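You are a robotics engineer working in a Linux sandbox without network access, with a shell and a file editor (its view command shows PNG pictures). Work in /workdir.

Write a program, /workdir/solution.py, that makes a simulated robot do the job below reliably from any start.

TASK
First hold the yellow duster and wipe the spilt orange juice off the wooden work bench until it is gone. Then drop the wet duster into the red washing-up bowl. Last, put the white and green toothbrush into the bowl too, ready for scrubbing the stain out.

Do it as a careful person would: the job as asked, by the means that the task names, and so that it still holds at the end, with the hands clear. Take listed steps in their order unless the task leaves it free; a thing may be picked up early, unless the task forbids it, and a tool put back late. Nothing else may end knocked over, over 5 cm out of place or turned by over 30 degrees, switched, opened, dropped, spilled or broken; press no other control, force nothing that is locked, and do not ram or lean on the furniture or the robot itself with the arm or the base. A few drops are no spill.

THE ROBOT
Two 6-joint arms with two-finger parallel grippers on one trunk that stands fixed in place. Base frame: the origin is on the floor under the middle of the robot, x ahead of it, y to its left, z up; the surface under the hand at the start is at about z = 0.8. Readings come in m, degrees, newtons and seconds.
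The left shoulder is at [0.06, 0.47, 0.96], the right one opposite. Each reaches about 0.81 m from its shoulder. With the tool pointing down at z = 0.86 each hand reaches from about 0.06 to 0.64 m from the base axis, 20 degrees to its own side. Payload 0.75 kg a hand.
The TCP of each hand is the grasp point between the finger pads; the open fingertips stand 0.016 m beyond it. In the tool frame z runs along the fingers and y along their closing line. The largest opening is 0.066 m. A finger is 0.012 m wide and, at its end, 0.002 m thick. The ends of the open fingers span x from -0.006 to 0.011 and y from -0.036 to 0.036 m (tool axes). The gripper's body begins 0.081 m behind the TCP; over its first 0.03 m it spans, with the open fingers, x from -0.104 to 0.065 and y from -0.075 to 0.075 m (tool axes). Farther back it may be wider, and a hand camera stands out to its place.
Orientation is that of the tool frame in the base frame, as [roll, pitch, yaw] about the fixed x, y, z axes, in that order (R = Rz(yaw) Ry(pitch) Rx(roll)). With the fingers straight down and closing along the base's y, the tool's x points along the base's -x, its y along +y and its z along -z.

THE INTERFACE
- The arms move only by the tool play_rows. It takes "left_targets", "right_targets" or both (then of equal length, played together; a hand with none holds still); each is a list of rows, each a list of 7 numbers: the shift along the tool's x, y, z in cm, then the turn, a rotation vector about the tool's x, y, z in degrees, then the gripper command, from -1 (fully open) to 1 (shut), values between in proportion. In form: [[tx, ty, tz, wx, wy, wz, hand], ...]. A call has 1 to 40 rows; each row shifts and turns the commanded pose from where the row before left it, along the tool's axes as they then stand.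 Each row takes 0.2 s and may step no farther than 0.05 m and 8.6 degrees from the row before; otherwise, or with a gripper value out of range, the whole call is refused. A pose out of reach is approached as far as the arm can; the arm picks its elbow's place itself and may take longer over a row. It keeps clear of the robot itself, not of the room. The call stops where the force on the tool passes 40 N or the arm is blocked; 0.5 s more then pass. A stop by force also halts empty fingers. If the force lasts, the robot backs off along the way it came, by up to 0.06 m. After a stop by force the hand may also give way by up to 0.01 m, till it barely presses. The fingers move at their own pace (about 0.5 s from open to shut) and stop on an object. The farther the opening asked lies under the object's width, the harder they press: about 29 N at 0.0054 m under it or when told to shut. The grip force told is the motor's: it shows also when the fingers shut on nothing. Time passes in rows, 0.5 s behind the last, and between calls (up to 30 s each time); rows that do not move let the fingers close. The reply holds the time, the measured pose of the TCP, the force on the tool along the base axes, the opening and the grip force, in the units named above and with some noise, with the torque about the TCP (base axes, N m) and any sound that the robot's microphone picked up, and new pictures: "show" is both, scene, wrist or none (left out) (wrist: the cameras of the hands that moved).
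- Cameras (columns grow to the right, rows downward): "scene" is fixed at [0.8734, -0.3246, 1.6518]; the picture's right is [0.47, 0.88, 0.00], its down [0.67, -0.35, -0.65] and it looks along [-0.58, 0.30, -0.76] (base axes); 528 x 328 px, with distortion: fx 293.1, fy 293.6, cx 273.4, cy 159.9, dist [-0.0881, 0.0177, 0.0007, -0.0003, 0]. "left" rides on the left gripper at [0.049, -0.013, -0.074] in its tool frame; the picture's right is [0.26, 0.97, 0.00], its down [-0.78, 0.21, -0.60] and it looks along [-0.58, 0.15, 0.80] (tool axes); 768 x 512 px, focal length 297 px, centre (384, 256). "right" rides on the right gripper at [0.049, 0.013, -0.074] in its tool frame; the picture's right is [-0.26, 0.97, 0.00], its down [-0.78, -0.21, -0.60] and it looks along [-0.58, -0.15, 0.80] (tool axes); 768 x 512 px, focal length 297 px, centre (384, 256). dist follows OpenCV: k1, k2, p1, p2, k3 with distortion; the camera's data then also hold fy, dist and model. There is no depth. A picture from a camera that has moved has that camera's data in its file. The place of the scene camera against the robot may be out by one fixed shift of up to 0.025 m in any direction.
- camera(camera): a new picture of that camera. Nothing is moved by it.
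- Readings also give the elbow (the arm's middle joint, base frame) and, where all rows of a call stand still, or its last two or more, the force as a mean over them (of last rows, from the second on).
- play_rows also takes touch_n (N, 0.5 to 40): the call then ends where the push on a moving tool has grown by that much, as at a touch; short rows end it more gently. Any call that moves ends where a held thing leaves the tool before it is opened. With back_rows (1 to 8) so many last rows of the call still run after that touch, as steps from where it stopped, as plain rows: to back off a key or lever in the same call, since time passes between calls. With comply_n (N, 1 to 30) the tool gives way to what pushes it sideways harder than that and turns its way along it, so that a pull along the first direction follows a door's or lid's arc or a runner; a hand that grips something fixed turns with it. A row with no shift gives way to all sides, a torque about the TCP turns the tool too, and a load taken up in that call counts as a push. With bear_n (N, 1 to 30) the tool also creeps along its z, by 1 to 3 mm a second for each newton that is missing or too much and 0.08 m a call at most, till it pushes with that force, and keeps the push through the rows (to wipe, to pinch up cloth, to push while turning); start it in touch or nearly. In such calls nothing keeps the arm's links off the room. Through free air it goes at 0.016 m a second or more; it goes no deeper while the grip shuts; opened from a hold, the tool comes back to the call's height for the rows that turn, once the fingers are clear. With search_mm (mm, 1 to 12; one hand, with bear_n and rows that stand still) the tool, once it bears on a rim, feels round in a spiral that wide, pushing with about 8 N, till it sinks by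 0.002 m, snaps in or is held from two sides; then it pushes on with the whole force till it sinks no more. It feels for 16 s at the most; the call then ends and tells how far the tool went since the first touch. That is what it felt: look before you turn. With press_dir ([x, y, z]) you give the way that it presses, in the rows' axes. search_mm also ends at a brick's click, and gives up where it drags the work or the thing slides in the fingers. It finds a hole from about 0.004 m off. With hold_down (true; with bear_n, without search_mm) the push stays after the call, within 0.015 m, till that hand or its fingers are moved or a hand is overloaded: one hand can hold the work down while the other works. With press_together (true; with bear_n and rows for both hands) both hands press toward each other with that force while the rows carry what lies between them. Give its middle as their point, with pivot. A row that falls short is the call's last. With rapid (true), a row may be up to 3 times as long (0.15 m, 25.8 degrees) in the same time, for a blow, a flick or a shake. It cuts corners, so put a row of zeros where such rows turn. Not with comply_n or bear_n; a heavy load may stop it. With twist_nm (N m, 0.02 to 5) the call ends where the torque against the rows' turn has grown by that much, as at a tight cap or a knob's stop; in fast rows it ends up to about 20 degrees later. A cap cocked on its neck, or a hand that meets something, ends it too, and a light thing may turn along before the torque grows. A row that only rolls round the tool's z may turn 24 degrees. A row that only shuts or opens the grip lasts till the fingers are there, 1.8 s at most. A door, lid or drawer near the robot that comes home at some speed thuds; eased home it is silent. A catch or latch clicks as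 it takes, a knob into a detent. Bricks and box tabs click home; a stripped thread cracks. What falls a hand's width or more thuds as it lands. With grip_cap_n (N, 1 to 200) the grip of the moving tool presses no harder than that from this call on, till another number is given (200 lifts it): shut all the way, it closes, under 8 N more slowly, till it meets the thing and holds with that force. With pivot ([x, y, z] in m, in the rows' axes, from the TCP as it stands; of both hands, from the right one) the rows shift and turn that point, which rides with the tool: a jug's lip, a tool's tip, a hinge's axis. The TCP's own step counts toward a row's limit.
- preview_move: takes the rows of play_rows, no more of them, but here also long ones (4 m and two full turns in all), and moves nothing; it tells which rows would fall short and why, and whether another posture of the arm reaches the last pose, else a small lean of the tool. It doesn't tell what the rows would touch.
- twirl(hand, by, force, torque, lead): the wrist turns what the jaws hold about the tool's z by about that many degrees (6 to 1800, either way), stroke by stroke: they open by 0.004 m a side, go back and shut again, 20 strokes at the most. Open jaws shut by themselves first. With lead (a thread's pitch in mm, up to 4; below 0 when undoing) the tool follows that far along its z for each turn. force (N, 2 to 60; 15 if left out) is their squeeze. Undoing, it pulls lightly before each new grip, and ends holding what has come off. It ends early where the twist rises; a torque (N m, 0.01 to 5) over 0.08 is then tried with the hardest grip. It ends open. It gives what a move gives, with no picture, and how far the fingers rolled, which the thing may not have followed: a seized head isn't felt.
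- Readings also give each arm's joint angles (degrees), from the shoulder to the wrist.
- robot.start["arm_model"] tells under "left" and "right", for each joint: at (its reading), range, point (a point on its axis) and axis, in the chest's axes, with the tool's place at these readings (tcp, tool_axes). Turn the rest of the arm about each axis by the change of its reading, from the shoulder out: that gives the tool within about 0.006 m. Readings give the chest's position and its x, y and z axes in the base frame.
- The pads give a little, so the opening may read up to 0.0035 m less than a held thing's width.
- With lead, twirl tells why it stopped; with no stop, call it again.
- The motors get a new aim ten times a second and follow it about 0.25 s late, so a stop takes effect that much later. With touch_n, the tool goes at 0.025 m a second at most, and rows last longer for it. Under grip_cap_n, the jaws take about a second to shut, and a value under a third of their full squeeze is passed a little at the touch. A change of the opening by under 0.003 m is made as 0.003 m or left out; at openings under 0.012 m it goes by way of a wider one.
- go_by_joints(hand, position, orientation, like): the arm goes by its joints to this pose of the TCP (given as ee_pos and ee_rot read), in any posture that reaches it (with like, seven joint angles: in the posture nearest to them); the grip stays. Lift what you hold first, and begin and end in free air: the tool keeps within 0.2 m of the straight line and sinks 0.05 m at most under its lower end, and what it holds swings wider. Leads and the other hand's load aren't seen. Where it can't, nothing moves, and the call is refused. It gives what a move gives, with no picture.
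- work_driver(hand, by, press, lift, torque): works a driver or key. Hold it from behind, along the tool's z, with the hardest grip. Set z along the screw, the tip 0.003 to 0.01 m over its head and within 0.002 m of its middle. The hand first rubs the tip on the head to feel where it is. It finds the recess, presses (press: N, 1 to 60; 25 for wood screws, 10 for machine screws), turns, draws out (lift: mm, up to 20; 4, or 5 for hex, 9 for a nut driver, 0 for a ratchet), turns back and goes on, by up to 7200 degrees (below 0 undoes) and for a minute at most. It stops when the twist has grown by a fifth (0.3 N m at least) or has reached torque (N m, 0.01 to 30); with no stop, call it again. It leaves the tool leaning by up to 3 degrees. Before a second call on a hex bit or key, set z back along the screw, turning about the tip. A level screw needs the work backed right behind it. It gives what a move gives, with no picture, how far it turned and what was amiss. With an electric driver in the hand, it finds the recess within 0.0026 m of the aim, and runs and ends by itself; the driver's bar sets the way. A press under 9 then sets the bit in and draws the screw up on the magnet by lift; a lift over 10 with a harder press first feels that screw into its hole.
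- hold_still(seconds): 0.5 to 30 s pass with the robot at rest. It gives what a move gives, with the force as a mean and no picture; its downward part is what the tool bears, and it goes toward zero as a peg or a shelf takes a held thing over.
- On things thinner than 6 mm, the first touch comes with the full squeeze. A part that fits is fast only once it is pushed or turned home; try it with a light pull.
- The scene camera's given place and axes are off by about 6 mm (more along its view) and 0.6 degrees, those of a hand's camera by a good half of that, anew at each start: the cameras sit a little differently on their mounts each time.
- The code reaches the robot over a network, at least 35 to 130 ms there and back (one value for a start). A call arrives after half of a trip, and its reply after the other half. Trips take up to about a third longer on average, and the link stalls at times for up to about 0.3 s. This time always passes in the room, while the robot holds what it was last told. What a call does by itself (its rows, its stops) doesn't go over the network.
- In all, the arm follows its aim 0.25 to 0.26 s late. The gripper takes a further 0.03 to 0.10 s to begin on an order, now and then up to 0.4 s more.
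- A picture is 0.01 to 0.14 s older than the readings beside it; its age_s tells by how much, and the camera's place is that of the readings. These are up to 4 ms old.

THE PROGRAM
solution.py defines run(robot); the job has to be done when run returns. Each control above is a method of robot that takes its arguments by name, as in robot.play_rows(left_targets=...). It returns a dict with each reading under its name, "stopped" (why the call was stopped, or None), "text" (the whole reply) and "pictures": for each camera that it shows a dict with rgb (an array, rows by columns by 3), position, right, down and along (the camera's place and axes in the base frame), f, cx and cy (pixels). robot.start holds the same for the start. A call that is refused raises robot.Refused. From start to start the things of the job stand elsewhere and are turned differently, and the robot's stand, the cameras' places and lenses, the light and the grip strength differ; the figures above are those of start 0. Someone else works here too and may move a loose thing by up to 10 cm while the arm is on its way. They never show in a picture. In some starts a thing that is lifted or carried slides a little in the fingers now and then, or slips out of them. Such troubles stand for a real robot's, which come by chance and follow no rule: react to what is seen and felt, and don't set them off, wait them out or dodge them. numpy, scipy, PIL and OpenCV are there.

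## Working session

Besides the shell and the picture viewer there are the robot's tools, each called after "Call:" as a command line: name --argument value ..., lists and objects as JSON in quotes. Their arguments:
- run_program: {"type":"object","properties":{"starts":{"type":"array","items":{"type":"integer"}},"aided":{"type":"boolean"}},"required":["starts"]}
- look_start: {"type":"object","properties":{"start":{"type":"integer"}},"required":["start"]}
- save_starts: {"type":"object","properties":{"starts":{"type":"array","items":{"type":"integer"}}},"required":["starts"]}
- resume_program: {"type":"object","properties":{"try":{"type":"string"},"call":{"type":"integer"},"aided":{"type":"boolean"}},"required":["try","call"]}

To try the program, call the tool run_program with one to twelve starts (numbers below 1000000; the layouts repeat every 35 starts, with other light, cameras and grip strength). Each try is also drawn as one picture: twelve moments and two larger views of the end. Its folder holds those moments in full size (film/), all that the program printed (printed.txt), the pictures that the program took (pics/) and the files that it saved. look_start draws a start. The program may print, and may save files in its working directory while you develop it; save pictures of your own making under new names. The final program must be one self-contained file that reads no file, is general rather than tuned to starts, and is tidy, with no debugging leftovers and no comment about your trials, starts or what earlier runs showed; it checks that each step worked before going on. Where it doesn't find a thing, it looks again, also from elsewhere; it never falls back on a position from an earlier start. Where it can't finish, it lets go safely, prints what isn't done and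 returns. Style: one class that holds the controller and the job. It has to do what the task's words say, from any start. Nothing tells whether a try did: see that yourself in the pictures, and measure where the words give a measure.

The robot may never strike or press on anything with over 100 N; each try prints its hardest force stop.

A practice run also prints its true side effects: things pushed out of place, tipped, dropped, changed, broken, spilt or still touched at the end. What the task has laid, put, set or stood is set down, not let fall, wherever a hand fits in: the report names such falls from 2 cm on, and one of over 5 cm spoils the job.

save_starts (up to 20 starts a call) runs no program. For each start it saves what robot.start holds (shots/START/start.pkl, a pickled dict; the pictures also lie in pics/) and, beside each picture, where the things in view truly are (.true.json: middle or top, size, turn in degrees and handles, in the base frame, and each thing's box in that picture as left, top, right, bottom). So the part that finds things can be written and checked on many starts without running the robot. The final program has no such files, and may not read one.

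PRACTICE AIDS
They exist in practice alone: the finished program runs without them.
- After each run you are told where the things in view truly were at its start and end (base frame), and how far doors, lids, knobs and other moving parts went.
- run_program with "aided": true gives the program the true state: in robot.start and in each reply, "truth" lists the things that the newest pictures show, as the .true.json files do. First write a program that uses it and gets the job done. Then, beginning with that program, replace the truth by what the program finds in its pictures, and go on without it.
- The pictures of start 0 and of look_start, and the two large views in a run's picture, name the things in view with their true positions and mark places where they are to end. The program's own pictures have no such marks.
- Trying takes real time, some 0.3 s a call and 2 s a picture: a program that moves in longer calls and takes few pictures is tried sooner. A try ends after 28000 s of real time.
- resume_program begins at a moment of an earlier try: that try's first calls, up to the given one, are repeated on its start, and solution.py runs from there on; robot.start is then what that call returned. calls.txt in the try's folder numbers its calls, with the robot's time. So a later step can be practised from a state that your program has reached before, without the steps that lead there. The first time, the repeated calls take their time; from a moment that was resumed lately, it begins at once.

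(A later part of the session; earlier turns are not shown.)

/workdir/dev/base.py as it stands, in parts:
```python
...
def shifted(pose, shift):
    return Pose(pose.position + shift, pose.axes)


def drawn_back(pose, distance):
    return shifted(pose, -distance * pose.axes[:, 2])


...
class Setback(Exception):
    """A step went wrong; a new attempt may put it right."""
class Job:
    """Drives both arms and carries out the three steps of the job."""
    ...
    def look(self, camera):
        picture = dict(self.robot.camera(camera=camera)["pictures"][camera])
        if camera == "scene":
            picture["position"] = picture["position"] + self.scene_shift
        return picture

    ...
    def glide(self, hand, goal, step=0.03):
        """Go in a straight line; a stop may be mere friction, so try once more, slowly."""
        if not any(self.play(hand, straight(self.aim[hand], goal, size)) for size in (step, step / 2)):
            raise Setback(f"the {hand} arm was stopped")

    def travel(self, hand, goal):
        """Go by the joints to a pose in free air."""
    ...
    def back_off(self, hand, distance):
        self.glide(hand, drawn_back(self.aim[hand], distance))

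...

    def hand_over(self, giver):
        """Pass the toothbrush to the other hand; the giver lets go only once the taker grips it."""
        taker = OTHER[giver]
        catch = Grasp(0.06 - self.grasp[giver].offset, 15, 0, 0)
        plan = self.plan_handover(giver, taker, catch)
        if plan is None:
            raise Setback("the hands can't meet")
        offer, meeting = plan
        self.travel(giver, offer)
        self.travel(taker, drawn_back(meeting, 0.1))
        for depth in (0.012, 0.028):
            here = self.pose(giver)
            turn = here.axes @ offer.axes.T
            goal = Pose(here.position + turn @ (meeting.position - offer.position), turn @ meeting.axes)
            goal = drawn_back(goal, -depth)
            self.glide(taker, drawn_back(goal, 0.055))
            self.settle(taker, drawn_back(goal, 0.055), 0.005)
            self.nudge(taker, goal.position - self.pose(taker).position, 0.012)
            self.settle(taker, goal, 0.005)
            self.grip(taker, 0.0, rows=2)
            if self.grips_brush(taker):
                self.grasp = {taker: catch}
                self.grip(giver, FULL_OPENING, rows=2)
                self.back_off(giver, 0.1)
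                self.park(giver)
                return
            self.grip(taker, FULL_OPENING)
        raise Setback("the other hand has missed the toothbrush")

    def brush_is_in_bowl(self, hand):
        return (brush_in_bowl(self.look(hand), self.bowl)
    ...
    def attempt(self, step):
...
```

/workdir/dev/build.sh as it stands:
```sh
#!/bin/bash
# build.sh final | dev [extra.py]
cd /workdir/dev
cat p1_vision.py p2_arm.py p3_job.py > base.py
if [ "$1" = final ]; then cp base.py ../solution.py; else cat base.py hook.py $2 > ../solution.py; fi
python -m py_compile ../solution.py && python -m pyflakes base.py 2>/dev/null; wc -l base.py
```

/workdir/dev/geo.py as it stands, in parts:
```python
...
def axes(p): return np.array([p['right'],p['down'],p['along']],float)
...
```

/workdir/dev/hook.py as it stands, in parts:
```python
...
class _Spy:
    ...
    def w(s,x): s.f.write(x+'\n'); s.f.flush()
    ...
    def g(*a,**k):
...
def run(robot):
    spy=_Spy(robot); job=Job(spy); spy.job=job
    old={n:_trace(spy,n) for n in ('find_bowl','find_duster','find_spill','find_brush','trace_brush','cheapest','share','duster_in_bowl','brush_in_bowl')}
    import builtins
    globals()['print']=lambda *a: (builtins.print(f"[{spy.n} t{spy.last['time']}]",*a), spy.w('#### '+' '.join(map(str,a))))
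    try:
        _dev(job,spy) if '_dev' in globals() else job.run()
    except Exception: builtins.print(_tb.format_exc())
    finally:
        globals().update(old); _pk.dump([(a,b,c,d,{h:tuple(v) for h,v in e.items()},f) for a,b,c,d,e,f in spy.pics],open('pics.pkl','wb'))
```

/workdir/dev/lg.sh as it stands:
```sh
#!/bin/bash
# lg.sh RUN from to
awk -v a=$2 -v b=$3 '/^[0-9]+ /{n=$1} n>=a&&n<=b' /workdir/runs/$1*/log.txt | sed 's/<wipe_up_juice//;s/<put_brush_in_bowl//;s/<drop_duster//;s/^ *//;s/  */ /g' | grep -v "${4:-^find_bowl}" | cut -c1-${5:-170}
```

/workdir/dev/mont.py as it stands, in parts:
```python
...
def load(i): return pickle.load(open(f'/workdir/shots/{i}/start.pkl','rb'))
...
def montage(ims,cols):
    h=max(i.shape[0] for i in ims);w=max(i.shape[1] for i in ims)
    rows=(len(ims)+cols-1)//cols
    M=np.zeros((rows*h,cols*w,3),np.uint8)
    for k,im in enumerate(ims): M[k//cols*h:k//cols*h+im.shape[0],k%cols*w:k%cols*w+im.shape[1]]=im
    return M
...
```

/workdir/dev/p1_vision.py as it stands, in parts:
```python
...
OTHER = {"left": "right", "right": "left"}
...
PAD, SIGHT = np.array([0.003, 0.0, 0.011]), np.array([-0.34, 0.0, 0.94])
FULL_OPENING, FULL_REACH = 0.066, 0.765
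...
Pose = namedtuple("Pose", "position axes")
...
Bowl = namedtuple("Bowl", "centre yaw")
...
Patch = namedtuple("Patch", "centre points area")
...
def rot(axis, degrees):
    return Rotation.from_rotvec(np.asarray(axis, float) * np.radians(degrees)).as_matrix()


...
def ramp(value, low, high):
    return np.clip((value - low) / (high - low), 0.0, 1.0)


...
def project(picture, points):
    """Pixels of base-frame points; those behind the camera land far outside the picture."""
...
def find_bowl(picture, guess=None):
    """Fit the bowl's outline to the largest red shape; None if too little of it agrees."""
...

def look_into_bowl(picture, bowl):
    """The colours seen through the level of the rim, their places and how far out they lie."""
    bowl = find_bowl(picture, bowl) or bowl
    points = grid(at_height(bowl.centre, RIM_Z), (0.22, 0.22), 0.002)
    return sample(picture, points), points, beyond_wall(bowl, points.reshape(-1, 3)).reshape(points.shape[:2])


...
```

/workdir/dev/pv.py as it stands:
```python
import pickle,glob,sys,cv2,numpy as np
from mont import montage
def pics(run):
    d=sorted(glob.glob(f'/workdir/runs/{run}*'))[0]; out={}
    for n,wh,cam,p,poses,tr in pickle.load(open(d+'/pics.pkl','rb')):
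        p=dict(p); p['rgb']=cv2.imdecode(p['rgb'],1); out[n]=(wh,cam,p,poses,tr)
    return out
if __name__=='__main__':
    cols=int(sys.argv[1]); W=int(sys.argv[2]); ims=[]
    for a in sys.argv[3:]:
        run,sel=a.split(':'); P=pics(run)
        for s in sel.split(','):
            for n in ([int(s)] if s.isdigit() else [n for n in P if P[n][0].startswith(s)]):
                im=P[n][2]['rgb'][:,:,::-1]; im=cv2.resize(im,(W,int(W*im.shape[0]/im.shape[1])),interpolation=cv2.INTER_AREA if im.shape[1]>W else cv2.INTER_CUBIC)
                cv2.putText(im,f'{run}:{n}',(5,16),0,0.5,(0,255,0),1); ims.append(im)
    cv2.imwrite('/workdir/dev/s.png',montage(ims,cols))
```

Call:
run_program --starts '[1016,1017,1019,1023,1027,1031,1033,1036,1038,1042,1044,1045]'

```text
start 1016: the program ran to its end; ended at 168 s after 107 calls; force stops 0; side effects: none; picture: runs/018_start1016/film.png
truly, at the start (base frame, m): yellow duster middle [0.291, -0.093, 0.814], its own corners [[0.394, -0.061, 0.802], [0.368, -0.13, 0.81], [0.176, -0.159, 0.788], [0.276, 0.003, 0.801]], 32% lying open; washing up bowl middle [0.368, 0.185, 0.875], turned 3.0 degrees; old toothbrush middle [0.649, -0.194, 0.808], turned 167.0 degrees; clothes peg middle [0.27, 0.41, 0.805], turned -111.0 degrees; clothes peg middle [0.34, 0.406, 0.805], turned -103.0 degrees
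truly, at the end (base frame, m): yellow duster middle [0.377, 0.175, 0.824], its own corners [[0.417, 0.162, 0.805], [0.37, 0.158, 0.809], [0.326, 0.149, 0.805], [0.314, 0.258, 0.807]], 22% lying open; washing up bowl middle [0.368, 0.185, 0.875], turned 3.0 degrees; old toothbrush middle [0.378, 0.225, 0.851], turned 36.0 degrees; clothes peg middle [0.27, 0.41, 0.805], turned -111.0 degrees; clothes peg middle [0.34, 0.406, 0.805], turned -103.0 degrees; clothes peg middle [0.41, 0.402, 0.805], turned -75.0 degrees
truly, parts that move: middle bench drawer slides from 0 (shut) to 320 (open) mm: 0 at the start, 0 to 0 on the way, 0 at the end
Done: wipe up the juice
Done: drop the duster into the bowl
Done: put the toothbrush into the bowl

start 1017: the program ran to its end; ended at 161 s after 102 calls; force stops 0; side effects: none; picture: runs/018_start1017/film.png
truly, at the start (base frame, m): yellow duster middle [0.291, -0.093, 0.814], its own corners [[0.394, -0.061, 0.802], [0.368, -0.13, 0.81], [0.176, -0.159, 0.788], [0.276, 0.003, 0.801]], 32% lying open; washing up bowl middle [0.42, 0.17, 0.875], turned -90.0 degrees; old toothbrush middle [0.624, -0.145, 0.808], turned -96.0 degrees; clothes peg middle [0.27, 0.41, 0.805], turned -111.0 degrees
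truly, at the end (base frame, m): yellow duster middle [0.425, 0.193, 0.822], its own corners [[0.461, 0.138, 0.84], [0.391, 0.187, 0.807], [0.407, 0.148, 0.805], [0.339, 0.26, 0.809]], 21% lying open; washing up bowl middle [0.42, 0.17, 0.875], turned -90.0 degrees; old toothbrush middle [0.435, 0.179, 0.851], turned -60.0 degrees
truly, parts that move: left bench drawer slides from 0 (shut) to 320 (open) mm: 0 at the start, 0 to 0 on the way, 0 at the end; middle bench drawer slides from 0 (shut) to 320 (open) mm: 0 at the start, 0 to 0 on the way, 0 at the end
Done: wipe up the juice
Done: drop the duster into the bowl
Done: put the toothbrush into the bowl

start 1019: the program ran to its end; ended at 160 s after 99 calls; force stops 0; side effects: none; picture: runs/018_start1019/film.png
truly, at the start (base frame, m): yellow duster middle [0.291, -0.143, 0.814], its own corners [[0.394, -0.111, 0.802], [0.368, -0.18, 0.81], [0.176, -0.209, 0.788], [0.276, -0.047, 0.801]], 32% lying open; washing up bowl middle [0.42, 0.12, 0.875], turned -90.0 degrees; old toothbrush middle [0.676, -0.226, 0.808], turned -137.0 degrees; clothes peg middle [0.27, 0.36, 0.805], turned -111.0 degrees; clothes peg middle [0.34, 0.356, 0.805], turned -103.0 degrees; clothes peg middle [0.41, 0.352, 0.805], turned -75.0 degrees
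truly, at the end (base frame, m): yellow duster middle [0.428, 0.153, 0.823], its own corners [[0.493, 0.165, 0.813], [0.456, 0.129, 0.805], [0.376, 0.116, 0.808], [0.392, 0.243, 0.822]], 20% lying open; washing up bowl middle [0.42, 0.12, 0.875], turned -90.0 degrees; old toothbrush middle [0.449, 0.122, 0.852], turned -68.0 degrees; clothes peg middle [0.27, 0.36, 0.805], turned -111.0 degrees; clothes peg middle [0.34, 0.356, 0.805], turned -103.0 degrees; clothes peg middle [0.41, 0.352, 0.805], turned -75.0 degrees
truly, parts that move: middle bench drawer slides from 0 (shut) to 320 (open) mm: 0 at the start, 0 to 0 on the way, 0 at the end
Done: wipe up the juice
Done: drop the duster into the bowl
Done: put the toothbrush into the bowl

start 1023: the program ran to its end; ended at 182 s after 116 calls; force stops 0; side effects: none; picture: runs/018_start1023/film.png
truly, at the start (base frame, m): yellow duster middle [0.291, -0.093, 0.814], its own corners [[0.394, -0.061, 0.802], [0.368, -0.13, 0.81], [0.176, -0.159, 0.788], [0.276, 0.003, 0.801]], 32% lying open; washing up bowl middle [0.389, 0.167, 0.875], turned 4.0 degrees; old toothbrush middle [0.679, -0.168, 0.808], turned -118.0 degrees
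truly, at the end (base frame, m): washing up bowl middle [0.389, 0.167, 0.875], turned 4.0 degrees; old toothbrush middle [0.376, 0.163, 0.851], turned 43.0 degrees; clothes peg middle [0.27, 0.41, 0.805], turned -111.0 degrees; clothes peg middle [0.34, 0.406, 0.805], turned -103.0 degrees; clothes peg middle [0.41, 0.402, 0.805], turned -75.0 degrees
truly, parts that move: middle bench drawer slides from 0 (shut) to 320 (open) mm: 0 at the start, 0 to 0 on the way, 0 at the end; left bench drawer slides from 0 (shut) to 320 (open) mm: 0 at the start, 0 to 0 on the way, 0 at the end
Done: wipe up the juice
Done: drop the duster into the bowl
Setback: the toothbrush is no longer where it was seen
Done: put the toothbrush into the bowl

start 1027: the program ran to its end; ended at 180 s after 113 calls; force stops 0; side effects: none; picture: runs/018_start1027/film.png
truly, at the start (base frame, m): yellow duster middle [0.291, -0.143, 0.814], its own corners [[0.394, -0.111, 0.802], [0.368, -0.18, 0.81], [0.176, -0.209, 0.788], [0.276, -0.047, 0.801]], 32% lying open; washing up bowl middle [0.42, 0.12, 0.875], turned -90.0 degrees; old toothbrush middle [0.653, -0.217, 0.808], turned 75.0 degrees; clothes peg middle [0.27, 0.36, 0.805], turned -111.0 degrees; clothes peg middle [0.34, 0.356, 0.805], turned -103.0 degrees; clothes peg middle [0.41, 0.352, 0.805], turned -75.0 degrees
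truly, at the end (base frame, m): yellow duster middle [0.399, 0.143, 0.822], its own corners [[0.435, 0.109, 0.806], [0.404, 0.126, 0.809], [0.37, 0.09, 0.805], [0.33, 0.236, 0.818]], 26% lying open; washing up bowl middle [0.42, 0.12, 0.875], turned -90.0 degrees; old toothbrush middle [0.37, 0.103, 0.851], turned 61.0 degrees; clothes peg middle [0.27, 0.36, 0.805], turned -111.0 degrees; clothes peg middle [0.34, 0.356, 0.805], turned -103.0 degrees; clothes peg middle [0.41, 0.352, 0.805], turned -75.0 degrees
truly, parts that move: middle bench drawer slides from 0 (shut) to 320 (open) mm: 0 at the start, 0 to 0 on the way, 0 at the end
Done: wipe up the juice
Done: drop the duster into the bowl
Setback: the toothbrush is no longer where it was seen
Done: put the toothbrush into the bowl

start 1031: the program ran to its end; ended at 169 s after 109 calls; force stops 0; side effects: none; picture: runs/018_start1031/film.png
truly, at the start (base frame, m): yellow duster middle [0.291, -0.093, 0.814], its own corners [[0.394, -0.061, 0.802], [0.368, -0.13, 0.81], [0.176, -0.159, 0.788], [0.276, 0.003, 0.801]], 32% lying open; washing up bowl middle [0.42, 0.17, 0.875], turned -90.0 degrees; old toothbrush middle [0.657, -0.189, 0.808], turned 177.0 degrees; clothes peg middle [0.27, 0.41, 0.805], turned -111.0 degrees
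truly, at the end (base frame, m): washing up bowl middle [0.42, 0.17, 0.875], turned -90.0 degrees; old toothbrush middle [0.4, 0.17, 0.851], turned -118.0 degrees
truly, parts that move: left bench drawer slides from 0 (shut) to 320 (open) mm: 0 at the start, 0 to 0 on the way, 0 at the end; middle bench drawer slides from 0 (shut) to 320 (open) mm: 0 at the start, 0 to 0 on the way, 0 at the end
Done: wipe up the juice
Done: drop the duster into the bowl
Done: put the toothbrush into the bowl

start 1033: the program ran to its end; ended at 170 s after 106 calls; force stops 0; side effects: none; picture: runs/018_start1033/film.png
truly, at the start (base frame, m): yellow duster middle [0.291, -0.093, 0.814], its own corners [[0.394, -0.061, 0.802], [0.368, -0.13, 0.81], [0.176, -0.159, 0.788], [0.276, 0.003, 0.801]], 32% lying open; washing up bowl middle [0.409, 0.166, 0.875], turned -176.0 degrees; old toothbrush middle [0.661, -0.2, 0.808], turned 16.0 degrees; clothes peg middle [0.27, 0.41, 0.805], turned -111.0 degrees
truly, at the end (base frame, m): yellow duster middle [0.403, 0.166, 0.824], its own corners [[0.449, 0.11, 0.828], [0.378, 0.12, 0.805], [0.352, 0.086, 0.807], [0.347, 0.259, 0.806]], 24% lying open; washing up bowl middle [0.409, 0.166, 0.875], turned -176.0 degrees; old toothbrush middle [0.397, 0.167, 0.851], turned -138.0 degrees
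truly, parts that move: left bench drawer slides from 0 (shut) to 320 (open) mm: 0 at the start, 0 to 0 on the way, 0 at the end; middle bench drawer slides from 0 (shut) to 320 (open) mm: 0 at the start, 0 to 0 on the way, 0 at the end
Done: wipe up the juice
Done: drop the duster into the bowl
Done: put the toothbrush into the bowl

start 1036: the program ran to its end; ended at 177 s after 113 calls; force stops 0; side effects: none; picture: runs/018_start1036/film.png
truly, at the start (base frame, m): yellow duster middle [0.291, -0.093, 0.814], its own corners [[0.394, -0.061, 0.802], [0.368, -0.13, 0.81], [0.176, -0.159, 0.788], [0.276, 0.003, 0.801]], 32% lying open; washing up bowl middle [0.42, 0.17, 0.875], turned -90.0 degrees; old toothbrush middle [0.504, -0.206, 0.808], turned -180.0 degrees; clothes peg middle [0.27, 0.41, 0.805], turned -111.0 degrees
truly, at the end (base frame, m): yellow duster middle [0.417, 0.157, 0.821], its own corners [[0.445, 0.13, 0.806], [0.436, 0.156, 0.819], [0.43, 0.111, 0.805], [0.346, 0.247, 0.807]], 26% lying open; washing up bowl middle [0.42, 0.17, 0.875], turned -90.0 degrees; old toothbrush middle [0.463, 0.155, 0.854], turned -51.0 degrees; clothes peg middle [0.27, 0.41, 0.805], turned -111.0 degrees; clothes peg middle [0.41, 0.402, 0.805], turned -75.0 degrees
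truly, parts that move: left bench drawer slides from 0 (shut) to 320 (open) mm: 0 at the start, 0 to 0 on the way, 0 at the end; middle bench drawer slides from 0 (shut) to 320 (open) mm: 0 at the start, 0 to 0 on the way, 0 at the end
Done: wipe up the juice
Done: drop the duster into the bowl
Setback: the toothbrush is no longer where it was seen
Done: put the toothbrush into the bowl

start 1038: the program ran to its end; ended at 168 s after 103 calls; force stops 0; side effects: none; picture: runs/018_start1038/film.png
truly, at the start (base frame, m): yellow duster middle [0.291, -0.093, 0.814], its own corners [[0.394, -0.061, 0.802], [0.368, -0.13, 0.81], [0.176, -0.159, 0.788], [0.276, 0.003, 0.801]], 32% lying open; washing up bowl middle [0.42, 0.17, 0.875], turned -90.0 degrees; old toothbrush middle [0.525, -0.202, 0.808], turned -158.0 degrees; clothes peg middle [0.27, 0.41, 0.805], turned -111.0 degrees; clothes peg middle [0.34, 0.406, 0.805], turned -103.0 degrees
truly, at the end (base frame, m): yellow duster middle [0.417, 0.153, 0.824], its own corners [[0.468, 0.138, 0.809], [0.394, 0.14, 0.806], [0.371, 0.081, 0.805], [0.396, 0.248, 0.818]], 23% lying open; washing up bowl middle [0.42, 0.17, 0.875], turned -90.0 degrees; old toothbrush middle [0.43, 0.164, 0.853], turned -63.0 degrees; clothes peg middle [0.27, 0.41, 0.805], turned -111.0 degrees; clothes peg middle [0.34, 0.406, 0.805], turned -103.0 degrees; clothes peg middle [0.41, 0.402, 0.805], turned -75.0 degrees
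truly, parts that move: left bench drawer slides from 0 (shut) to 320 (open) mm: 0 at the start, 0 to 0 on the way, 0 at the end; middle bench drawer slides from 0 (shut) to 320 (open) mm: 0 at the start, 0 to 0 on the way, 0 at the end
Done: wipe up the juice
Done: drop the duster into the bowl
Done: put the toothbrush into the bowl

start 1042: the program ran to its end; ended at 299 s after 192 calls; force stops 0; side effects: none; picture: runs/018_start1042/film.png
truly, at the start (base frame, m): yellow duster middle [0.291, -0.093, 0.814], its own corners [[0.394, -0.061, 0.802], [0.368, -0.13, 0.81], [0.176, -0.159, 0.788], [0.276, 0.003, 0.801]], 32% lying open; washing up bowl middle [0.42, 0.17, 0.875], turned -90.0 degrees; old toothbrush middle [0.593, -0.179, 0.808], turned 1.0 degrees; clothes peg middle [0.27, 0.41, 0.805], turned -111.0 degrees
truly, at the end (base frame, m): yellow duster middle [0.389, 0.198, 0.83], its own corners [[0.44, 0.217, 0.806], [0.408, 0.193, 0.805], [0.335, 0.117, 0.805], [0.326, 0.273, 0.805]], 19% lying open; washing up bowl middle [0.42, 0.17, 0.875], turned -90.0 degrees; old toothbrush middle [0.464, -0.083, 0.808], turned 42.0 degrees; clothes peg middle [0.27, 0.41, 0.805], turned -111.0 degrees
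truly, parts that move: left bench drawer slides from 0 (shut) to 320 (open) mm: 0 at the start, 0 to 0 on the way, 0 at the end; middle bench drawer slides from 0 (shut) to 320 (open) mm: 0 at the start, 0 to 0 on the way, 0 at the end
Done: wipe up the juice
Done: drop the duster into the bowl
Setback: the other hand has missed the toothbrush
Setback: the other hand has missed the toothbrush
Setback: the other hand has missed the toothbrush
Setback: the other hand has missed the toothbrush
Setback: the other hand has missed the toothbrush
Setback: the other hand has missed the toothbrush
NOT done: put the toothbrush into the bowl

start 1044: the program ran to its end; ended at 161 s after 102 calls; force stops 0; side effects: none; picture: runs/018_start1044/film.png
truly, at the start (base frame, m): yellow duster middle [0.291, -0.143, 0.814], its own corners [[0.394, -0.111, 0.802], [0.368, -0.18, 0.81], [0.176, -0.209, 0.788], [0.276, -0.047, 0.801]], 32% lying open; washing up bowl middle [0.412, 0.131, 0.875], turned 0.0 degrees; old toothbrush middle [0.574, -0.252, 0.808], turned -177.0 degrees; clothes peg middle [0.27, 0.36, 0.805], turned -111.0 degrees
truly, at the end (base frame, m): yellow duster middle [0.427, 0.119, 0.822], its own corners [[0.497, 0.111, 0.837], [0.471, 0.11, 0.81], [0.413, 0.07, 0.805], [0.401, 0.202, 0.814]], 25% lying open; washing up bowl middle [0.412, 0.131, 0.875], turned 0.0 degrees; old toothbrush middle [0.427, 0.172, 0.851], turned 39.0 degrees
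truly, parts that move: left bench drawer slides from 0 (shut) to 320 (open) mm: 0 at the start, 0 to 0 on the way, 0 at the end; middle bench drawer slides from 0 (shut) to 320 (open) mm: 0 at the start, 0 to 0 on the way, 0 at the end
Done: wipe up the juice
Done: drop the duster into the bowl
Done: put the toothbrush into the bowl

start 1045: the program ran to its end; ended at 180 s after 109 calls; force stops 0; side effects: none; picture: runs/018_start1045/film.png
truly, at the start (base frame, m): yellow duster middle [0.291, -0.093, 0.814], its own corners [[0.394, -0.061, 0.802], [0.368, -0.13, 0.81], [0.176, -0.159, 0.788], [0.276, 0.003, 0.801]], 32% lying open; washing up bowl middle [0.42, 0.17, 0.875], turned -90.0 degrees; old toothbrush middle [0.628, -0.107, 0.808], turned 66.0 degrees; clothes peg middle [0.27, 0.41, 0.805], turned -111.0 degrees; clothes peg middle [0.34, 0.406, 0.805], turned -103.0 degrees
truly, at the end (base frame, m): yellow duster middle [0.421, 0.162, 0.825], its own corners [[0.486, 0.161, 0.847], [0.414, 0.146, 0.807], [0.385, 0.118, 0.805], [0.423, 0.217, 0.808]], 21% lying open; washing up bowl middle [0.42, 0.17, 0.875], turned -90.0 degrees; old toothbrush middle [0.449, 0.167, 0.851], turned 115.0 degrees; clothes peg middle [0.27, 0.41, 0.805], turned -111.0 degrees; clothes peg middle [0.34, 0.406, 0.805], turned -103.0 degrees; clothes peg middle [0.41, 0.402, 0.805], turned -75.0 degrees
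truly, parts that move: middle bench drawer slides from 0 (shut) to 320 (open) mm: 0 at the start, 0 to 0 on the way, 0 at the end; left bench drawer slides from 0 (shut) to 320 (open) mm: 0 at the start, 0 to 0 on the way, 0 at the end
Done: wipe up the juice
Done: drop the duster into the bowl
Done: put the toothbrush into the bowl
```

View /workdir/runs/018_start1042/film.png

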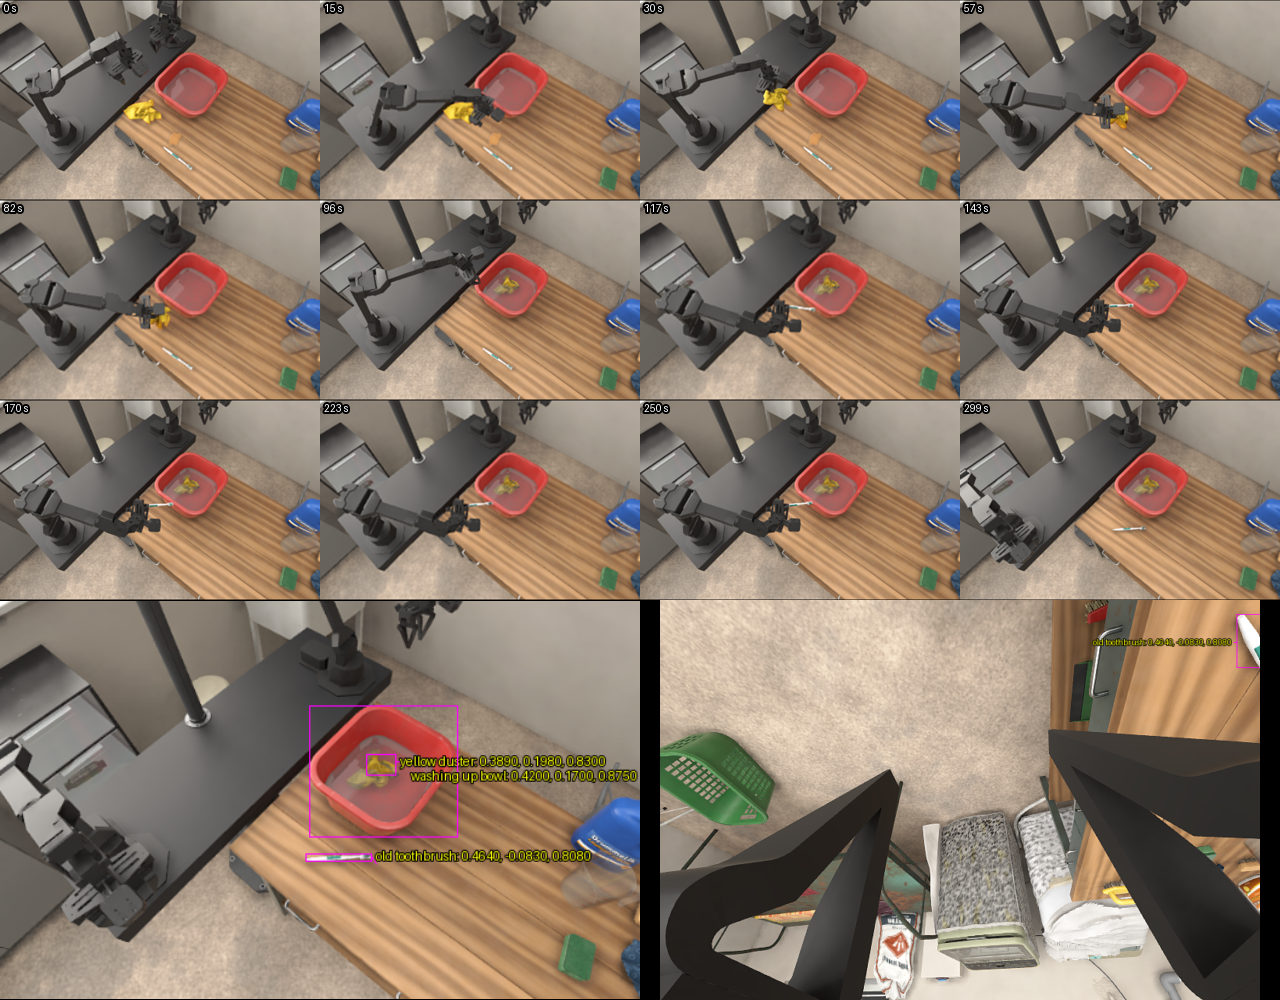

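```bash
cd /workdir/runs/018_start1042; ls . film pics | tr '\n' ' '; sed -n 62,104p calls.txt | tr '\n' ';'
```

```text
.: calls.txt film film.png pics printed.txt solution.py  film: 00_0s.png 01_15s.png 02_30s.png 03_57s.png 04_82s.png 05_96s.png 06_117s.png 07_143s.png 08_170s.png 09_223s.png 10_250s.png 11_299s.png  pics: 000_left.json 000_left.png 000_right.json 000_right.png 000_scene.json 000_scene.png 002_scene.json 002_scene.png 003_scene.json 003_scene.png 005_right.json 005_right.png 008_right.json 008_right.png 010_right.json 010_right.png 012_right.json 012_right.png 015_right.json 015_right.png 016_scene.json 016_scene.png 018_right.json 018_right.png 022_right.json 022_right.png 029_scene.json 029_scene.png 047_scene.json 047_scene.png 066_right.json 066_right.png 067_scene.json 067_scene.png 071_scene.json 071_scene.png 074_right.json 074_right.png 075_scene.json 075_scene.png 076_scene.json 076_scene.png 078_right.json 078_right.png 081_right.json 081_right.png 083_right.json 083_right.png 091_right.json 091_right.png 115_scene.json 115_scene.png 134_scene.json 134_scene.png 152_scene.json 152_scene.png 170_scene.json 170_scene.png 188_scene.json 188_scene.png 62 96.1 s camera;63 96.6 s camera;64 100.8 s play_rows;65 100.8 s camera;66 103.1 s play_rows;67 103.2 s camera;68 104.2 s play_rows;69 104.2 s camera;70 105.0 s play_rows;71 105.8 s play_rows;72 106.7 s play_rows;73 108.3 s play_rows;74 109.8 s play_rows;75 110.6 s play_rows;76 110.6 s camera;77 112.0 s play_rows;78 113.3 s play_rows;79 116.7 s play_rows;80 122.5 s play_rows;81 123.7 s play_rows;82 125.2 s play_rows;83 125.9 s play_rows;84 126.7 s play_rows;85 128.0 s play_rows;86 129.2 s play_rows;87 130.1 s play_rows;88 130.9 s play_rows;89 132.5 s play_rows;90 133.3 s play_rows;91 134.6 s play_rows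;92 135.8 s play_rows;93 136.5 s play_rows;94 137.7 s play_rows;95 143.4 s play_rows;96 143.5 s camera;97 144.9 s play_rows;98 150.4 s play_rows;99 151.6 s play_rows;100 153.2 s play_rows;101 154.5 s play_rows;102 155.7 s play_rows;103 156.6 s play_rows;104 157.4 s play_rows;
```

```bash
cd /workdir; sed -n 58,62p runs/018_start1042/calls.txt; cat > dev/dev6.py <<'E'

def _dev(job,spy):
    job.hand=HAND_; job.bowl=Bowl(np.array([*BOWL_[:2],0.8]),BOWL_[2])
    job.spill=Patch(np.array([DUST[0]+0.238,DUST[1]-0.012,0.8]),None,0.003); job.duster=Patch(np.array([*DUST,0.82]),None,0.01)
    job.scene_shift=job.bowl.centre-find_bowl(job.look('scene')).centre
    grip0=Job.grip
    def grip(self,hand,opening,rows=1,bear=None):
        caller=_sys._getframe(1).f_code.co_name
        watch=opening==0 and caller in('hand_over',)
        if watch: devpre(self,hand)
        grip0(self,hand,opening,rows,bear)
        if watch: devpost(self,hand)
    def devpre(self,hand): self.look(hand); self.look(OTHER[hand])
    def devpost(self,hand): self.look(hand); self.look(OTHER[hand])
    Job.grip=grip; Job.ATTEMPTS=1
    print(job.attempt(job.put_brush_in_bowl))
HAND_='right'; BOWL_=(0.42,0.17,90); DUST=(0.291,-0.093)
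E
dev/build.sh dev dev6.py
```

```text
58 92.2 s camera
59 94.0 s play_rows
60 95.9 s play_rows
61 95.9 s camera
62 96.1 s camera
1173 base.py
```

Call:
resume_program --try "018_start1042" --call 60 --aided true

```text
start 1042: the program ran to its end; ended at 144 s after 42 calls; force stops 0; side effects: toothbrush is still touched; picture: runs/019_start1042/film.png
truly, at the start (base frame, m): yellow duster middle [0.291, -0.093, 0.814], its own corners [[0.394, -0.061, 0.802], [0.368, -0.13, 0.81], [0.176, -0.159, 0.788], [0.276, 0.003, 0.801]], 32% lying open; washing up bowl middle [0.42, 0.17, 0.875], turned -90.0 degrees; old toothbrush middle [0.593, -0.179, 0.808], turned 1.0 degrees; clothes peg middle [0.27, 0.41, 0.805], turned -111.0 degrees
truly, at the end (base frame, m): yellow duster middle [0.389, 0.198, 0.83], its own corners [[0.44, 0.217, 0.806], [0.408, 0.193, 0.805], [0.335, 0.117, 0.805], [0.326, 0.273, 0.805]], 19% lying open; washing up bowl middle [0.42, 0.17, 0.875], turned -90.0 degrees; old toothbrush middle [0.421, -0.083, 0.986], turned 54.0 degrees; left bench drawer middle [0.465, -0.051, 0.677], slid to 0.0 (shut 0.0, open 0.32)
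truly, parts that move: left bench drawer slides from 0 (shut) to 320 (open) mm: 0 at the start, 0 to 0 on the way, 0 at the end; middle bench drawer slides from 0 (shut) to 320 (open) mm: 0 at the start, 0 to 0 on the way, 0 at the end
[39 t135.9] Setback: the other hand has missed the toothbrush
[42 t143.6] False
```

```bash
cd /workdir/dev; ./lg.sh 019 1 60 "^find_bowl\|^share" 150; python pv.py 4 470 019:devpre,devpost
```

```text
1 _dev scene
2 refit_bowl<_dev scene
cheapest -> None
3 overviews<locate<take_brush scene
find_brush -> Brush([ 0.594 -0.184 0.806],3)
cheapest -> Pose([ 0.52 -0.224 0.942],z[ 0.18 0.1 -0.98],h28)
4 travel<view<sightings R12 t100.9 [519,-222,958] F[0,0,4] w66.0 q[28,25,76,2,66,-1]
5 view<sightings<confirm right
find_brush -> Brush([ 0.581 -0.179 0.806],2)
cheapest -> (Brush([ 0.581 -0.179 0.806],2),(0.03, 15, 0, 0))
6 travel<pick<take_brush R7 t103.2 [525,-182,917] F[-15,-11,-1] w66.0 q[34,32,72,-7,63,34]
7 retrace<pick<take_brush right
trace_brush -> (Brush([ 0.581 -0.183 0.806],3),0.175)
8 glide<pick<take_brush R2 t104.2 [540,-178,874] F[4,3,5] w43.9 q[34,37,72,-8,57,34]
9 retrace<pick<take_brush right
trace_brush -> (Brush([ 0.585 -0.185 0.806],3),0.176)
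10 glide<settle<pick R1 t105.1 [543,-186,851] F[3,2,5] w43.9 q[33,39,72,-9,56,34]
11 glide<nudge<pick R3 t106.2 [549,-188,824] F[-15,-9,3] w43.9 q[32,43,71,-9,54,34]
12 touch_down<pick<take_brush R5b t107.8 [551,-187,816] F[-16,-10,10] w43.6 q[32,44,71,-9,53,34]
13 touch_down<pick<take_brush R5b t109.3 [551,-187,816] F[-14,-8,6] w43.6 q[32,44,71,-9,53,34]
14 glide<nudge<touch_down R1 t110.1 [551,-187,816] F[-14,-9,10] w43.6 q[32,44,71,-9,52,34]
15 retrace<pick<take_brush right
trace_brush -> (Brush([ 0.591 -0.188 0.806],2),0.179)
16 grip<grip<pick R2 t111.5 [551,-183,816] F[-7,-3,8] w10.9 q[33,44,71,-9,52,35]
17 glide<back_off<take_brush R4 t112.9 [527,-190,887] F[12,7,-3] w10.9 q[34,35,73,-9,62,34]
cheapest -> None
cheapest -> (Pose([ 0.41 -0.129 1.026],z[-0.19 0.85 -0.48],h30),Pose([ 0.452 -0.081 1.026],z[ 0.19 -0.85 -0.48],h-150))
18 travel<hand_over R12 t116.3 [413,-128,1015] F[16,8,-3] w10.9 q[24,19,94,66,71,-24]
19 travel<hand_over L26 t122.2 [431,7,1070] F[-11,11,-2] w66.0 q[42,18,83,55,38,-150]
20 glide<hand_over L3 t123.3 [444,-41,1035] F[-12,13,-1] w66.0 q[45,28,74,54,36,-147]
21 glide<nudge<hand_over L5 t124.9 [461,-88,1014] F[-15,20,1] w66.0 q[47,39,59,47,36,-139]
22 glide<settle<hand_over L1 t125.6 [461,-90,1014] F[5,1,8] w66.0 q[47,39,59,49,35,-140]
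23 glide<settle<hand_over L1 t126.4 [458,-91,1010] F[9,-4,9] w65.3 q[47,39,60,51,34,-142]
24 devpre<grip<hand_over left toothbrush=[0.438,-0.102,0.989],29.0
25 devpre<grip<hand_over right
26 grip<grip<hand_over L2 t127.8 [449,-97,1005] F[0,0,3] w0.0 q[48,39,60,50,34,-141]
27 devpost<grip<hand_over left toothbrush=[0.435,-0.097,0.994],30.0
28 devpost<grip<hand_over right
29 grip<grip<hand_over L1 t129.1 [450,-96,1006] F[-10,12,1] w65.0 q[48,39,60,50,35,-141]
30 glide<hand_over L2 t130.1 [451,-64,1001] F[16,-18,-2] w65.3 q[46,35,68,53,36,-145]
31 glide<settle<hand_over L1 t130.8 [449,-61,1026] F[14,-16,-2] w65.3 q[46,32,68,54,36,-146]
32 glide<nudge<hand_over L5 t132.4 [456,-102,1020] F[-14,17,0] w65.3 q[48,40,56,50,36,-140]
33 glide<settle<hand_over L1 t133.1 [459,-108,1002] F[-13,18,2] w65.3 q[48,43,54,49,36,-138]
34 devpre<grip<hand_over left toothbrush=[0.426,-0.087,0.987],47.0
35 devpre<grip<hand_over right
36 grip<grip<hand_over L2 t134.6 [461,-108,1000] F[-17,17,-1] w0.0 q[48,43,54,48,35,-138]
37 devpost<grip<hand_over left
38 devpost<grip<hand_over right
39 grip<grip<hand_over L1 t135.9 [461,-109,1002] F[-9,10,2] w65.3 q[48,43,54,48,35,-138]
#### Setback: the other hand has missed the toothbrush
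40 grip<grip<regroup L1 t136.7 [461,-109,1002] F[-7,9,2] w65.3 q[48,44,54,48,35,-138]
41 glide<back_off<regroup L3 t137.8 [448,-46,1019] F[15,-16,-2] w65.7 q[44,30,73,56,36,-148]
42 travel<park<regroup L26 t143.6 [304,469,1109] F[10,-1,6] w65.7 q[0,-27,107,0,90,-1]
#### False
```

View /workdir/dev/s.png

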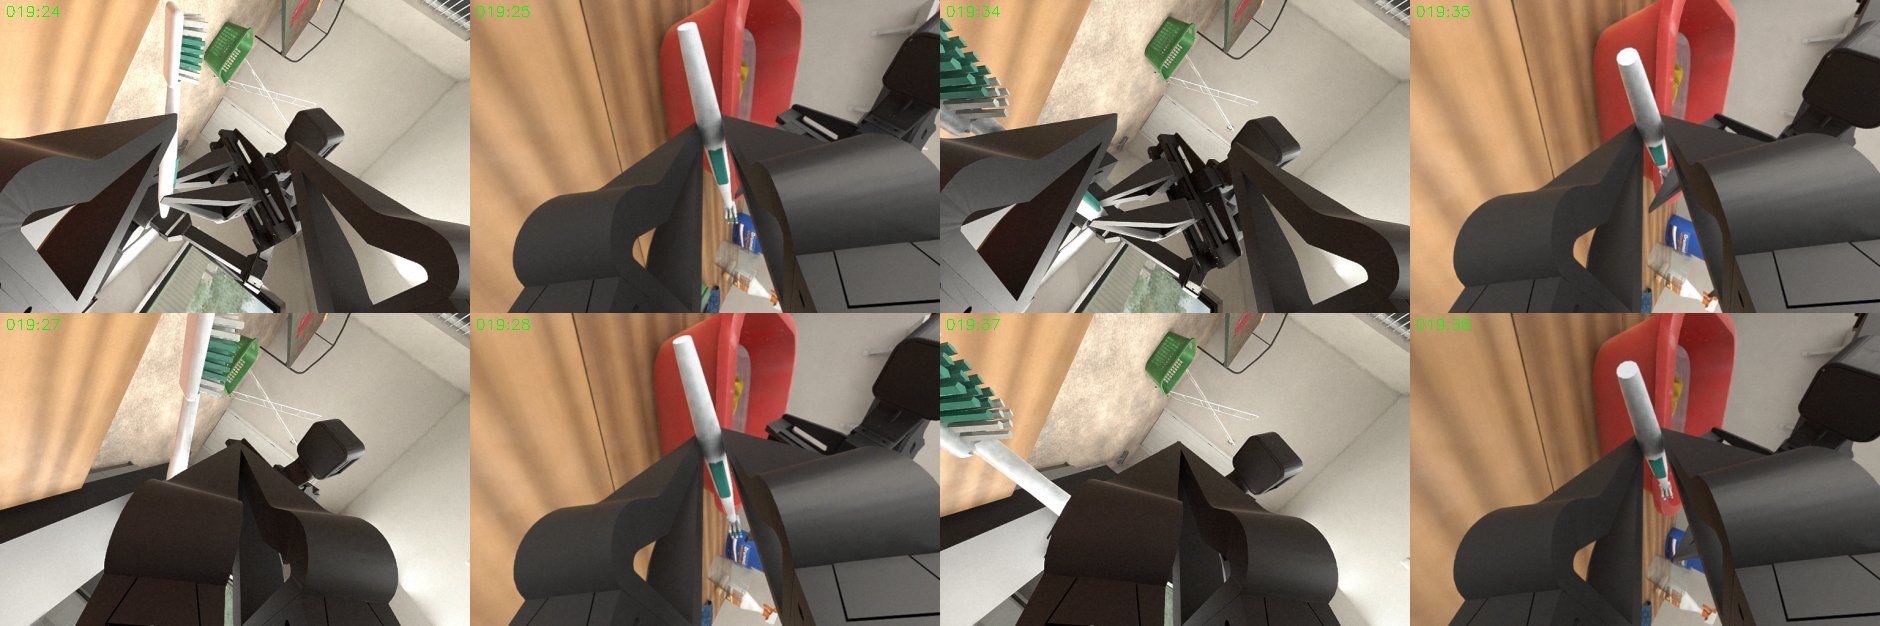

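```bash
cd /workdir/dev; python - <<'E'
import glob,os,cv2,numpy as np
from pv import pics
from mont import montage
ims=[]
for d in sorted(glob.glob('/workdir/runs/0*/pics.pkl')):
    r=d.split('/')[3]
    if r<'006' or r>='013': continue
    P=pics(r)
    for n,(wh,cam,p,poses,tr) in P.items():
        if wh.startswith('devpre') and 'hand_over' in wh and cam=='left':
            im=cv2.resize(p['rgb'][:400,84:684,::-1],(360,240),interpolation=cv2.INTER_AREA).copy(); cv2.putText(im,f'{r}:{n}',(5,16),0,0.5,(0,0,255),1); ims.append(im)
print(len(ims)); cv2.imwrite('s.png',montage(ims[:20],5))
E
```

```text
13
```

View /workdir/dev/s.png

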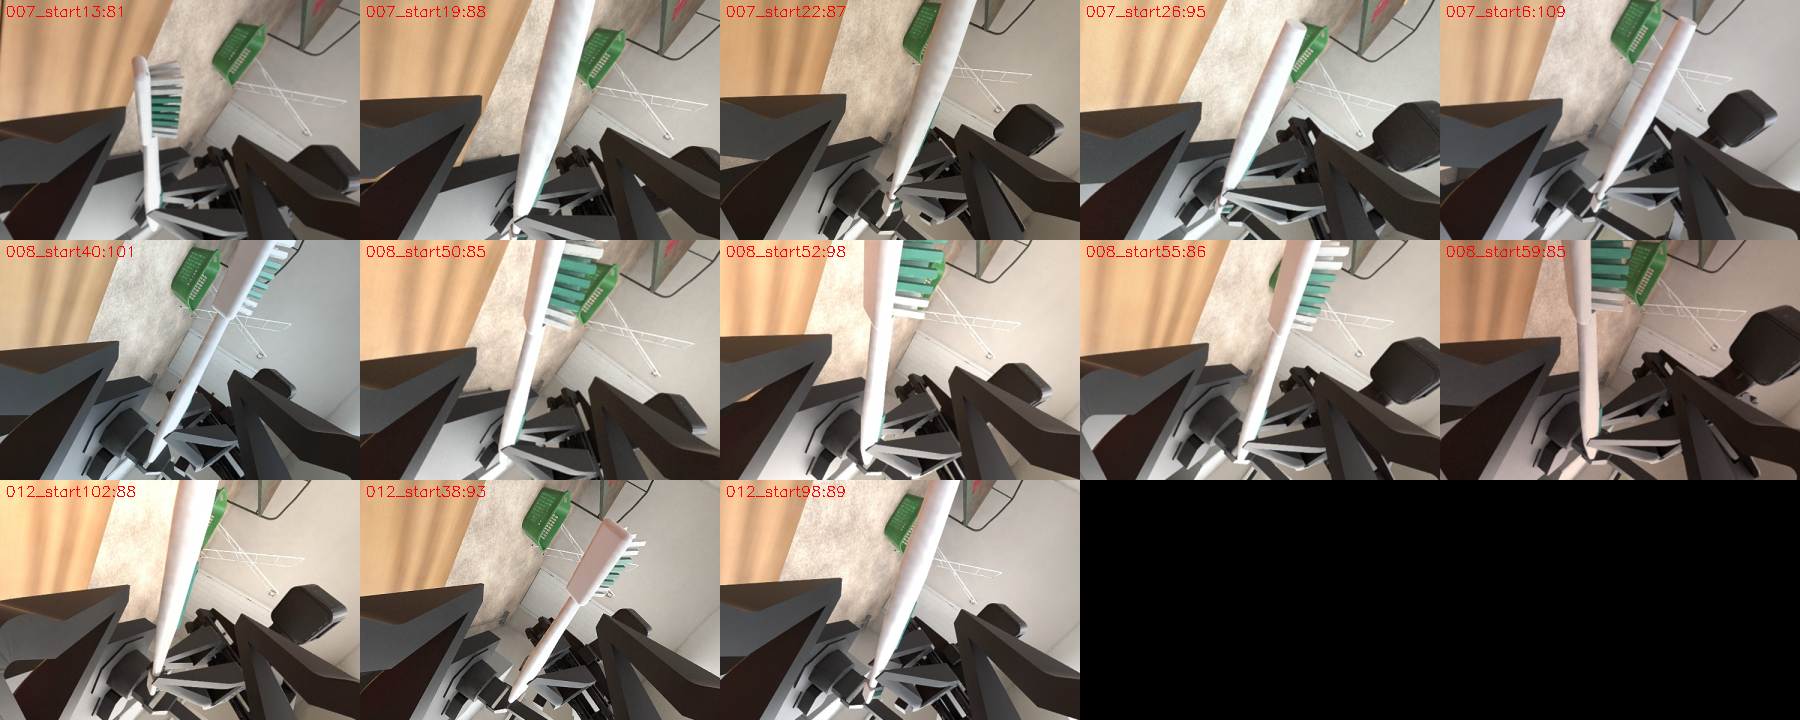

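```bash
cd /workdir; cp dev/p3_job.py dev/p3_job.v2; cp dev/p1_vision.py dev/p1_vision.v2; python - <<'E'
def rep(p,pairs):
    s=open(p).read()
    for a,b in pairs:
        assert s.count(a)==1,a
        s=s.replace(a,b)
    open(p,'w').write(s)
rep('dev/p1_vision.py',[('''def look_into_bowl(picture, bowl):''','''def find_offered_brush(pictures, poses, pitch):
    """The shift that brings the fingers onto a held toothbrush; None if it doesn't show.

    Pale against a pale room, it shows best by what changes between two pictures as it is moved.
    The poses are those that would grasp it in either picture if both arms' readings were true.
    """
    rgbs = [cv2.GaussianBlur(picture["rgb"].astype(np.float32), (0, 0), 1.5) for picture in pictures]
    changed = ramp(np.abs(rgbs[0] - rgbs[1]).max(-1), 5, 14)
    guesses = np.array(list(product(np.linspace(-0.06, 0.06, 61), np.linspace(-0.03, 0.03, 13),
                                    np.linspace(-0.45, 0.45, 19))))
    aside, deeper, slope = guesses.T[..., None, None]
    along = np.linspace(-0.02, 0.045, 14)[:, None]
    lines = PAD + along * (rot(Y, pitch) @ X) + (aside + slope * along) * Y + deeper * Z
    fits = []
    for picture, rgb, pose in zip(pictures, rgbs, poses):
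        shown = cv2.GaussianBlur(changed * ramp(rgb[..., 1], 70, 110), (0, 0), 5)
        pixels = project(picture, pose.position + lines @ pose.axes.T)
        fits.append(ndimage.map_coordinates(shown, [pixels[..., 1], pixels[..., 0]], order=1).mean(1))
    score = np.prod(fits, axis=0) * (1 - 0.1 * (guesses[:, 1] / 0.03) ** 2 - 0.1 * (guesses[:, 2] / 0.45) ** 2)
    return poses[-1].axes[:, 1:] @ guesses[score.argmax(), :2] if score.max() > 0.15 else None


def look_into_bowl(picture, bowl):''')])
rep('dev/p3_job.py',[('''    def hand_over(self, giver):
''','''    def offer_brush(self, giver, offer, meeting, catch):
        """Move the toothbrush in before the other hand's camera; gives that hand's pose to grasp it."""
        pictures, goals = [], []
        for distance in (0.07, 0.0):
            self.glide(giver, drawn_back(offer, distance))
            here = self.pose(giver)
            turn = here.axes @ offer.axes.T
            goals.append(Pose(here.position + turn @ (meeting.position - offer.position), turn @ meeting.axes))
            pictures.append(self.look(OTHER[giver]))
        shift = find_offered_brush(pictures, goals, catch.pitch)
        return goals[-1] if shift is None else shifted(goals[-1], shift)

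    def hand_over(self, giver):
'''),
('''        self.travel(giver, offer)
        self.travel(taker, drawn_back(meeting, 0.1))
        for depth in (0.012, 0.028):
            here = self.pose(giver)
            turn = here.axes @ offer.axes.T
            goal = Pose(here.position + turn @ (meeting.position - offer.position), turn @ meeting.axes)
            goal = drawn_back(goal, -depth)
''','''        self.travel(giver, drawn_back(offer, 0.07))
        self.travel(taker, drawn_back(meeting, 0.1))
        for depth in (0.012, 0.028):
            goal = drawn_back(self.offer_brush(giver, offer, meeting, catch), -depth)
'''),
('''            self.grip(taker, FULL_OPENING)
        raise Setback("the other hand has missed the toothbrush")
''','''            self.grip(taker, FULL_OPENING)
            self.back_off(taker, 0.11)
        raise Setback("the other hand has missed the toothbrush")
''')])
s=open('dev/hook.py').read()
s=s.replace("    import builtins\n","""    import builtins
    fob=find_offered_brush; rec=[]
    def fob2(pictures,poses,pitch):
        r=fob(pictures,poses,pitch); spy.w(f'      find_offered_brush -> {None if r is None else (r@poses[-1].axes).round(3)}')
        rec.append((pictures,[tuple(p) for p in poses],pitch,r)); _pk.dump(rec,open('offer.pkl','wb')); return r
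    old['find_offered_brush']=fob; globals()['find_offered_brush']=fob2
""")
open('dev/hook.py','w').write(s)
E
cat > dev/t10.py <<'E'
import sys,glob,pickle,cv2,numpy as np,base
from base import *
from mont import montage
ims=[]
for a in sys.argv[2:]:
  for f in sorted(glob.glob(f'/workdir/runs/{a}*/offer.pkl')):
    for pictures,poses,pitch,r0 in pickle.load(open(f,'rb')):
        poses=[Pose(*p) for p in poses]; L={}
        def prof(fr,ev,arg):
            if ev=='return' and fr.f_code.co_name=='find_offered_brush': L.update(fr.f_locals)
        sys.setprofile(prof); r=find_offered_brush(pictures,poses,pitch); sys.setprofile(None)
        k=L['score'].argmax(); g=L['guesses']; far=np.abs(g[:,0]-g[k,0])>0.016
        print(f.split('/')[3],g[k].round(3),round(L['score'][k],2),'second',round(L['score'][far].max(),2),'moved',((poses[0].position-poses[1].position)@poses[1].axes).round(3))
        row=[p['rgb'][:,:,::-1].copy() for p in pictures]+[cv2.cvtColor((255*L['changed']).astype(np.uint8),cv2.COLOR_GRAY2BGR)]
        for i,(p,q) in enumerate(zip(pictures,poses)):
            for u in project(p,q.position+L['lines'][k]@q.axes.T):
                for im in (row[i],row[2]): cv2.circle(im,(int(u[0]),int(u[1])),2,(0,0,255),-1)
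        cv2.putText(row[2],f.split('/')[3][4:],(180,40),0,0.8,(0,255,0),2)
        sel=row if sys.argv[1]=='3' else row[1:]
        ims+=[cv2.resize(x[20:340,170:620],None,fx=s_,fy=s_,interpolation=cv2.INTER_AREA) for x in sel for s_ in [1 if sys.argv[1]=='3' else 0.66]]
cv2.imwrite('s.png',montage(ims,int(sys.argv[1])))
E
dev/build.sh dev dev6.py
```

```text
1205 base.py
```

Call:
resume_program --try "018_start1042" --call 60 --aided true

```text
start 1042: the program ran to its end; ended at 154 s after 46 calls; force stops 0; side effects: none; picture: runs/020_start1042/film.png
truly, at the start (base frame, m): yellow duster middle [0.291, -0.093, 0.814], its own corners [[0.394, -0.061, 0.802], [0.368, -0.13, 0.81], [0.176, -0.159, 0.788], [0.276, 0.003, 0.801]], 32% lying open; washing up bowl middle [0.42, 0.17, 0.875], turned -90.0 degrees; old toothbrush middle [0.593, -0.179, 0.808], turned 1.0 degrees; clothes peg middle [0.27, 0.41, 0.805], turned -111.0 degrees
truly, at the end (base frame, m): yellow duster middle [0.381, 0.201, 0.824], its own corners [[0.427, 0.225, 0.807], [0.402, 0.193, 0.805], [0.335, 0.117, 0.805], [0.327, 0.277, 0.805]], 20% lying open; washing up bowl middle [0.42, 0.17, 0.875], turned -90.0 degrees; old toothbrush middle [0.405, 0.156, 0.851], turned 66.0 degrees; clothes peg middle [0.41, 0.402, 0.805], turned -75.0 degrees
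truly, parts that move: left bench drawer slides from 0 (shut) to 320 (open) mm: 0 at the start, 0 to 0 on the way, 0 at the end; middle bench drawer slides from 0 (shut) to 320 (open) mm: 0 at the start, 0 to 0 on the way, 0 at the end
[46 t153.4] True
```

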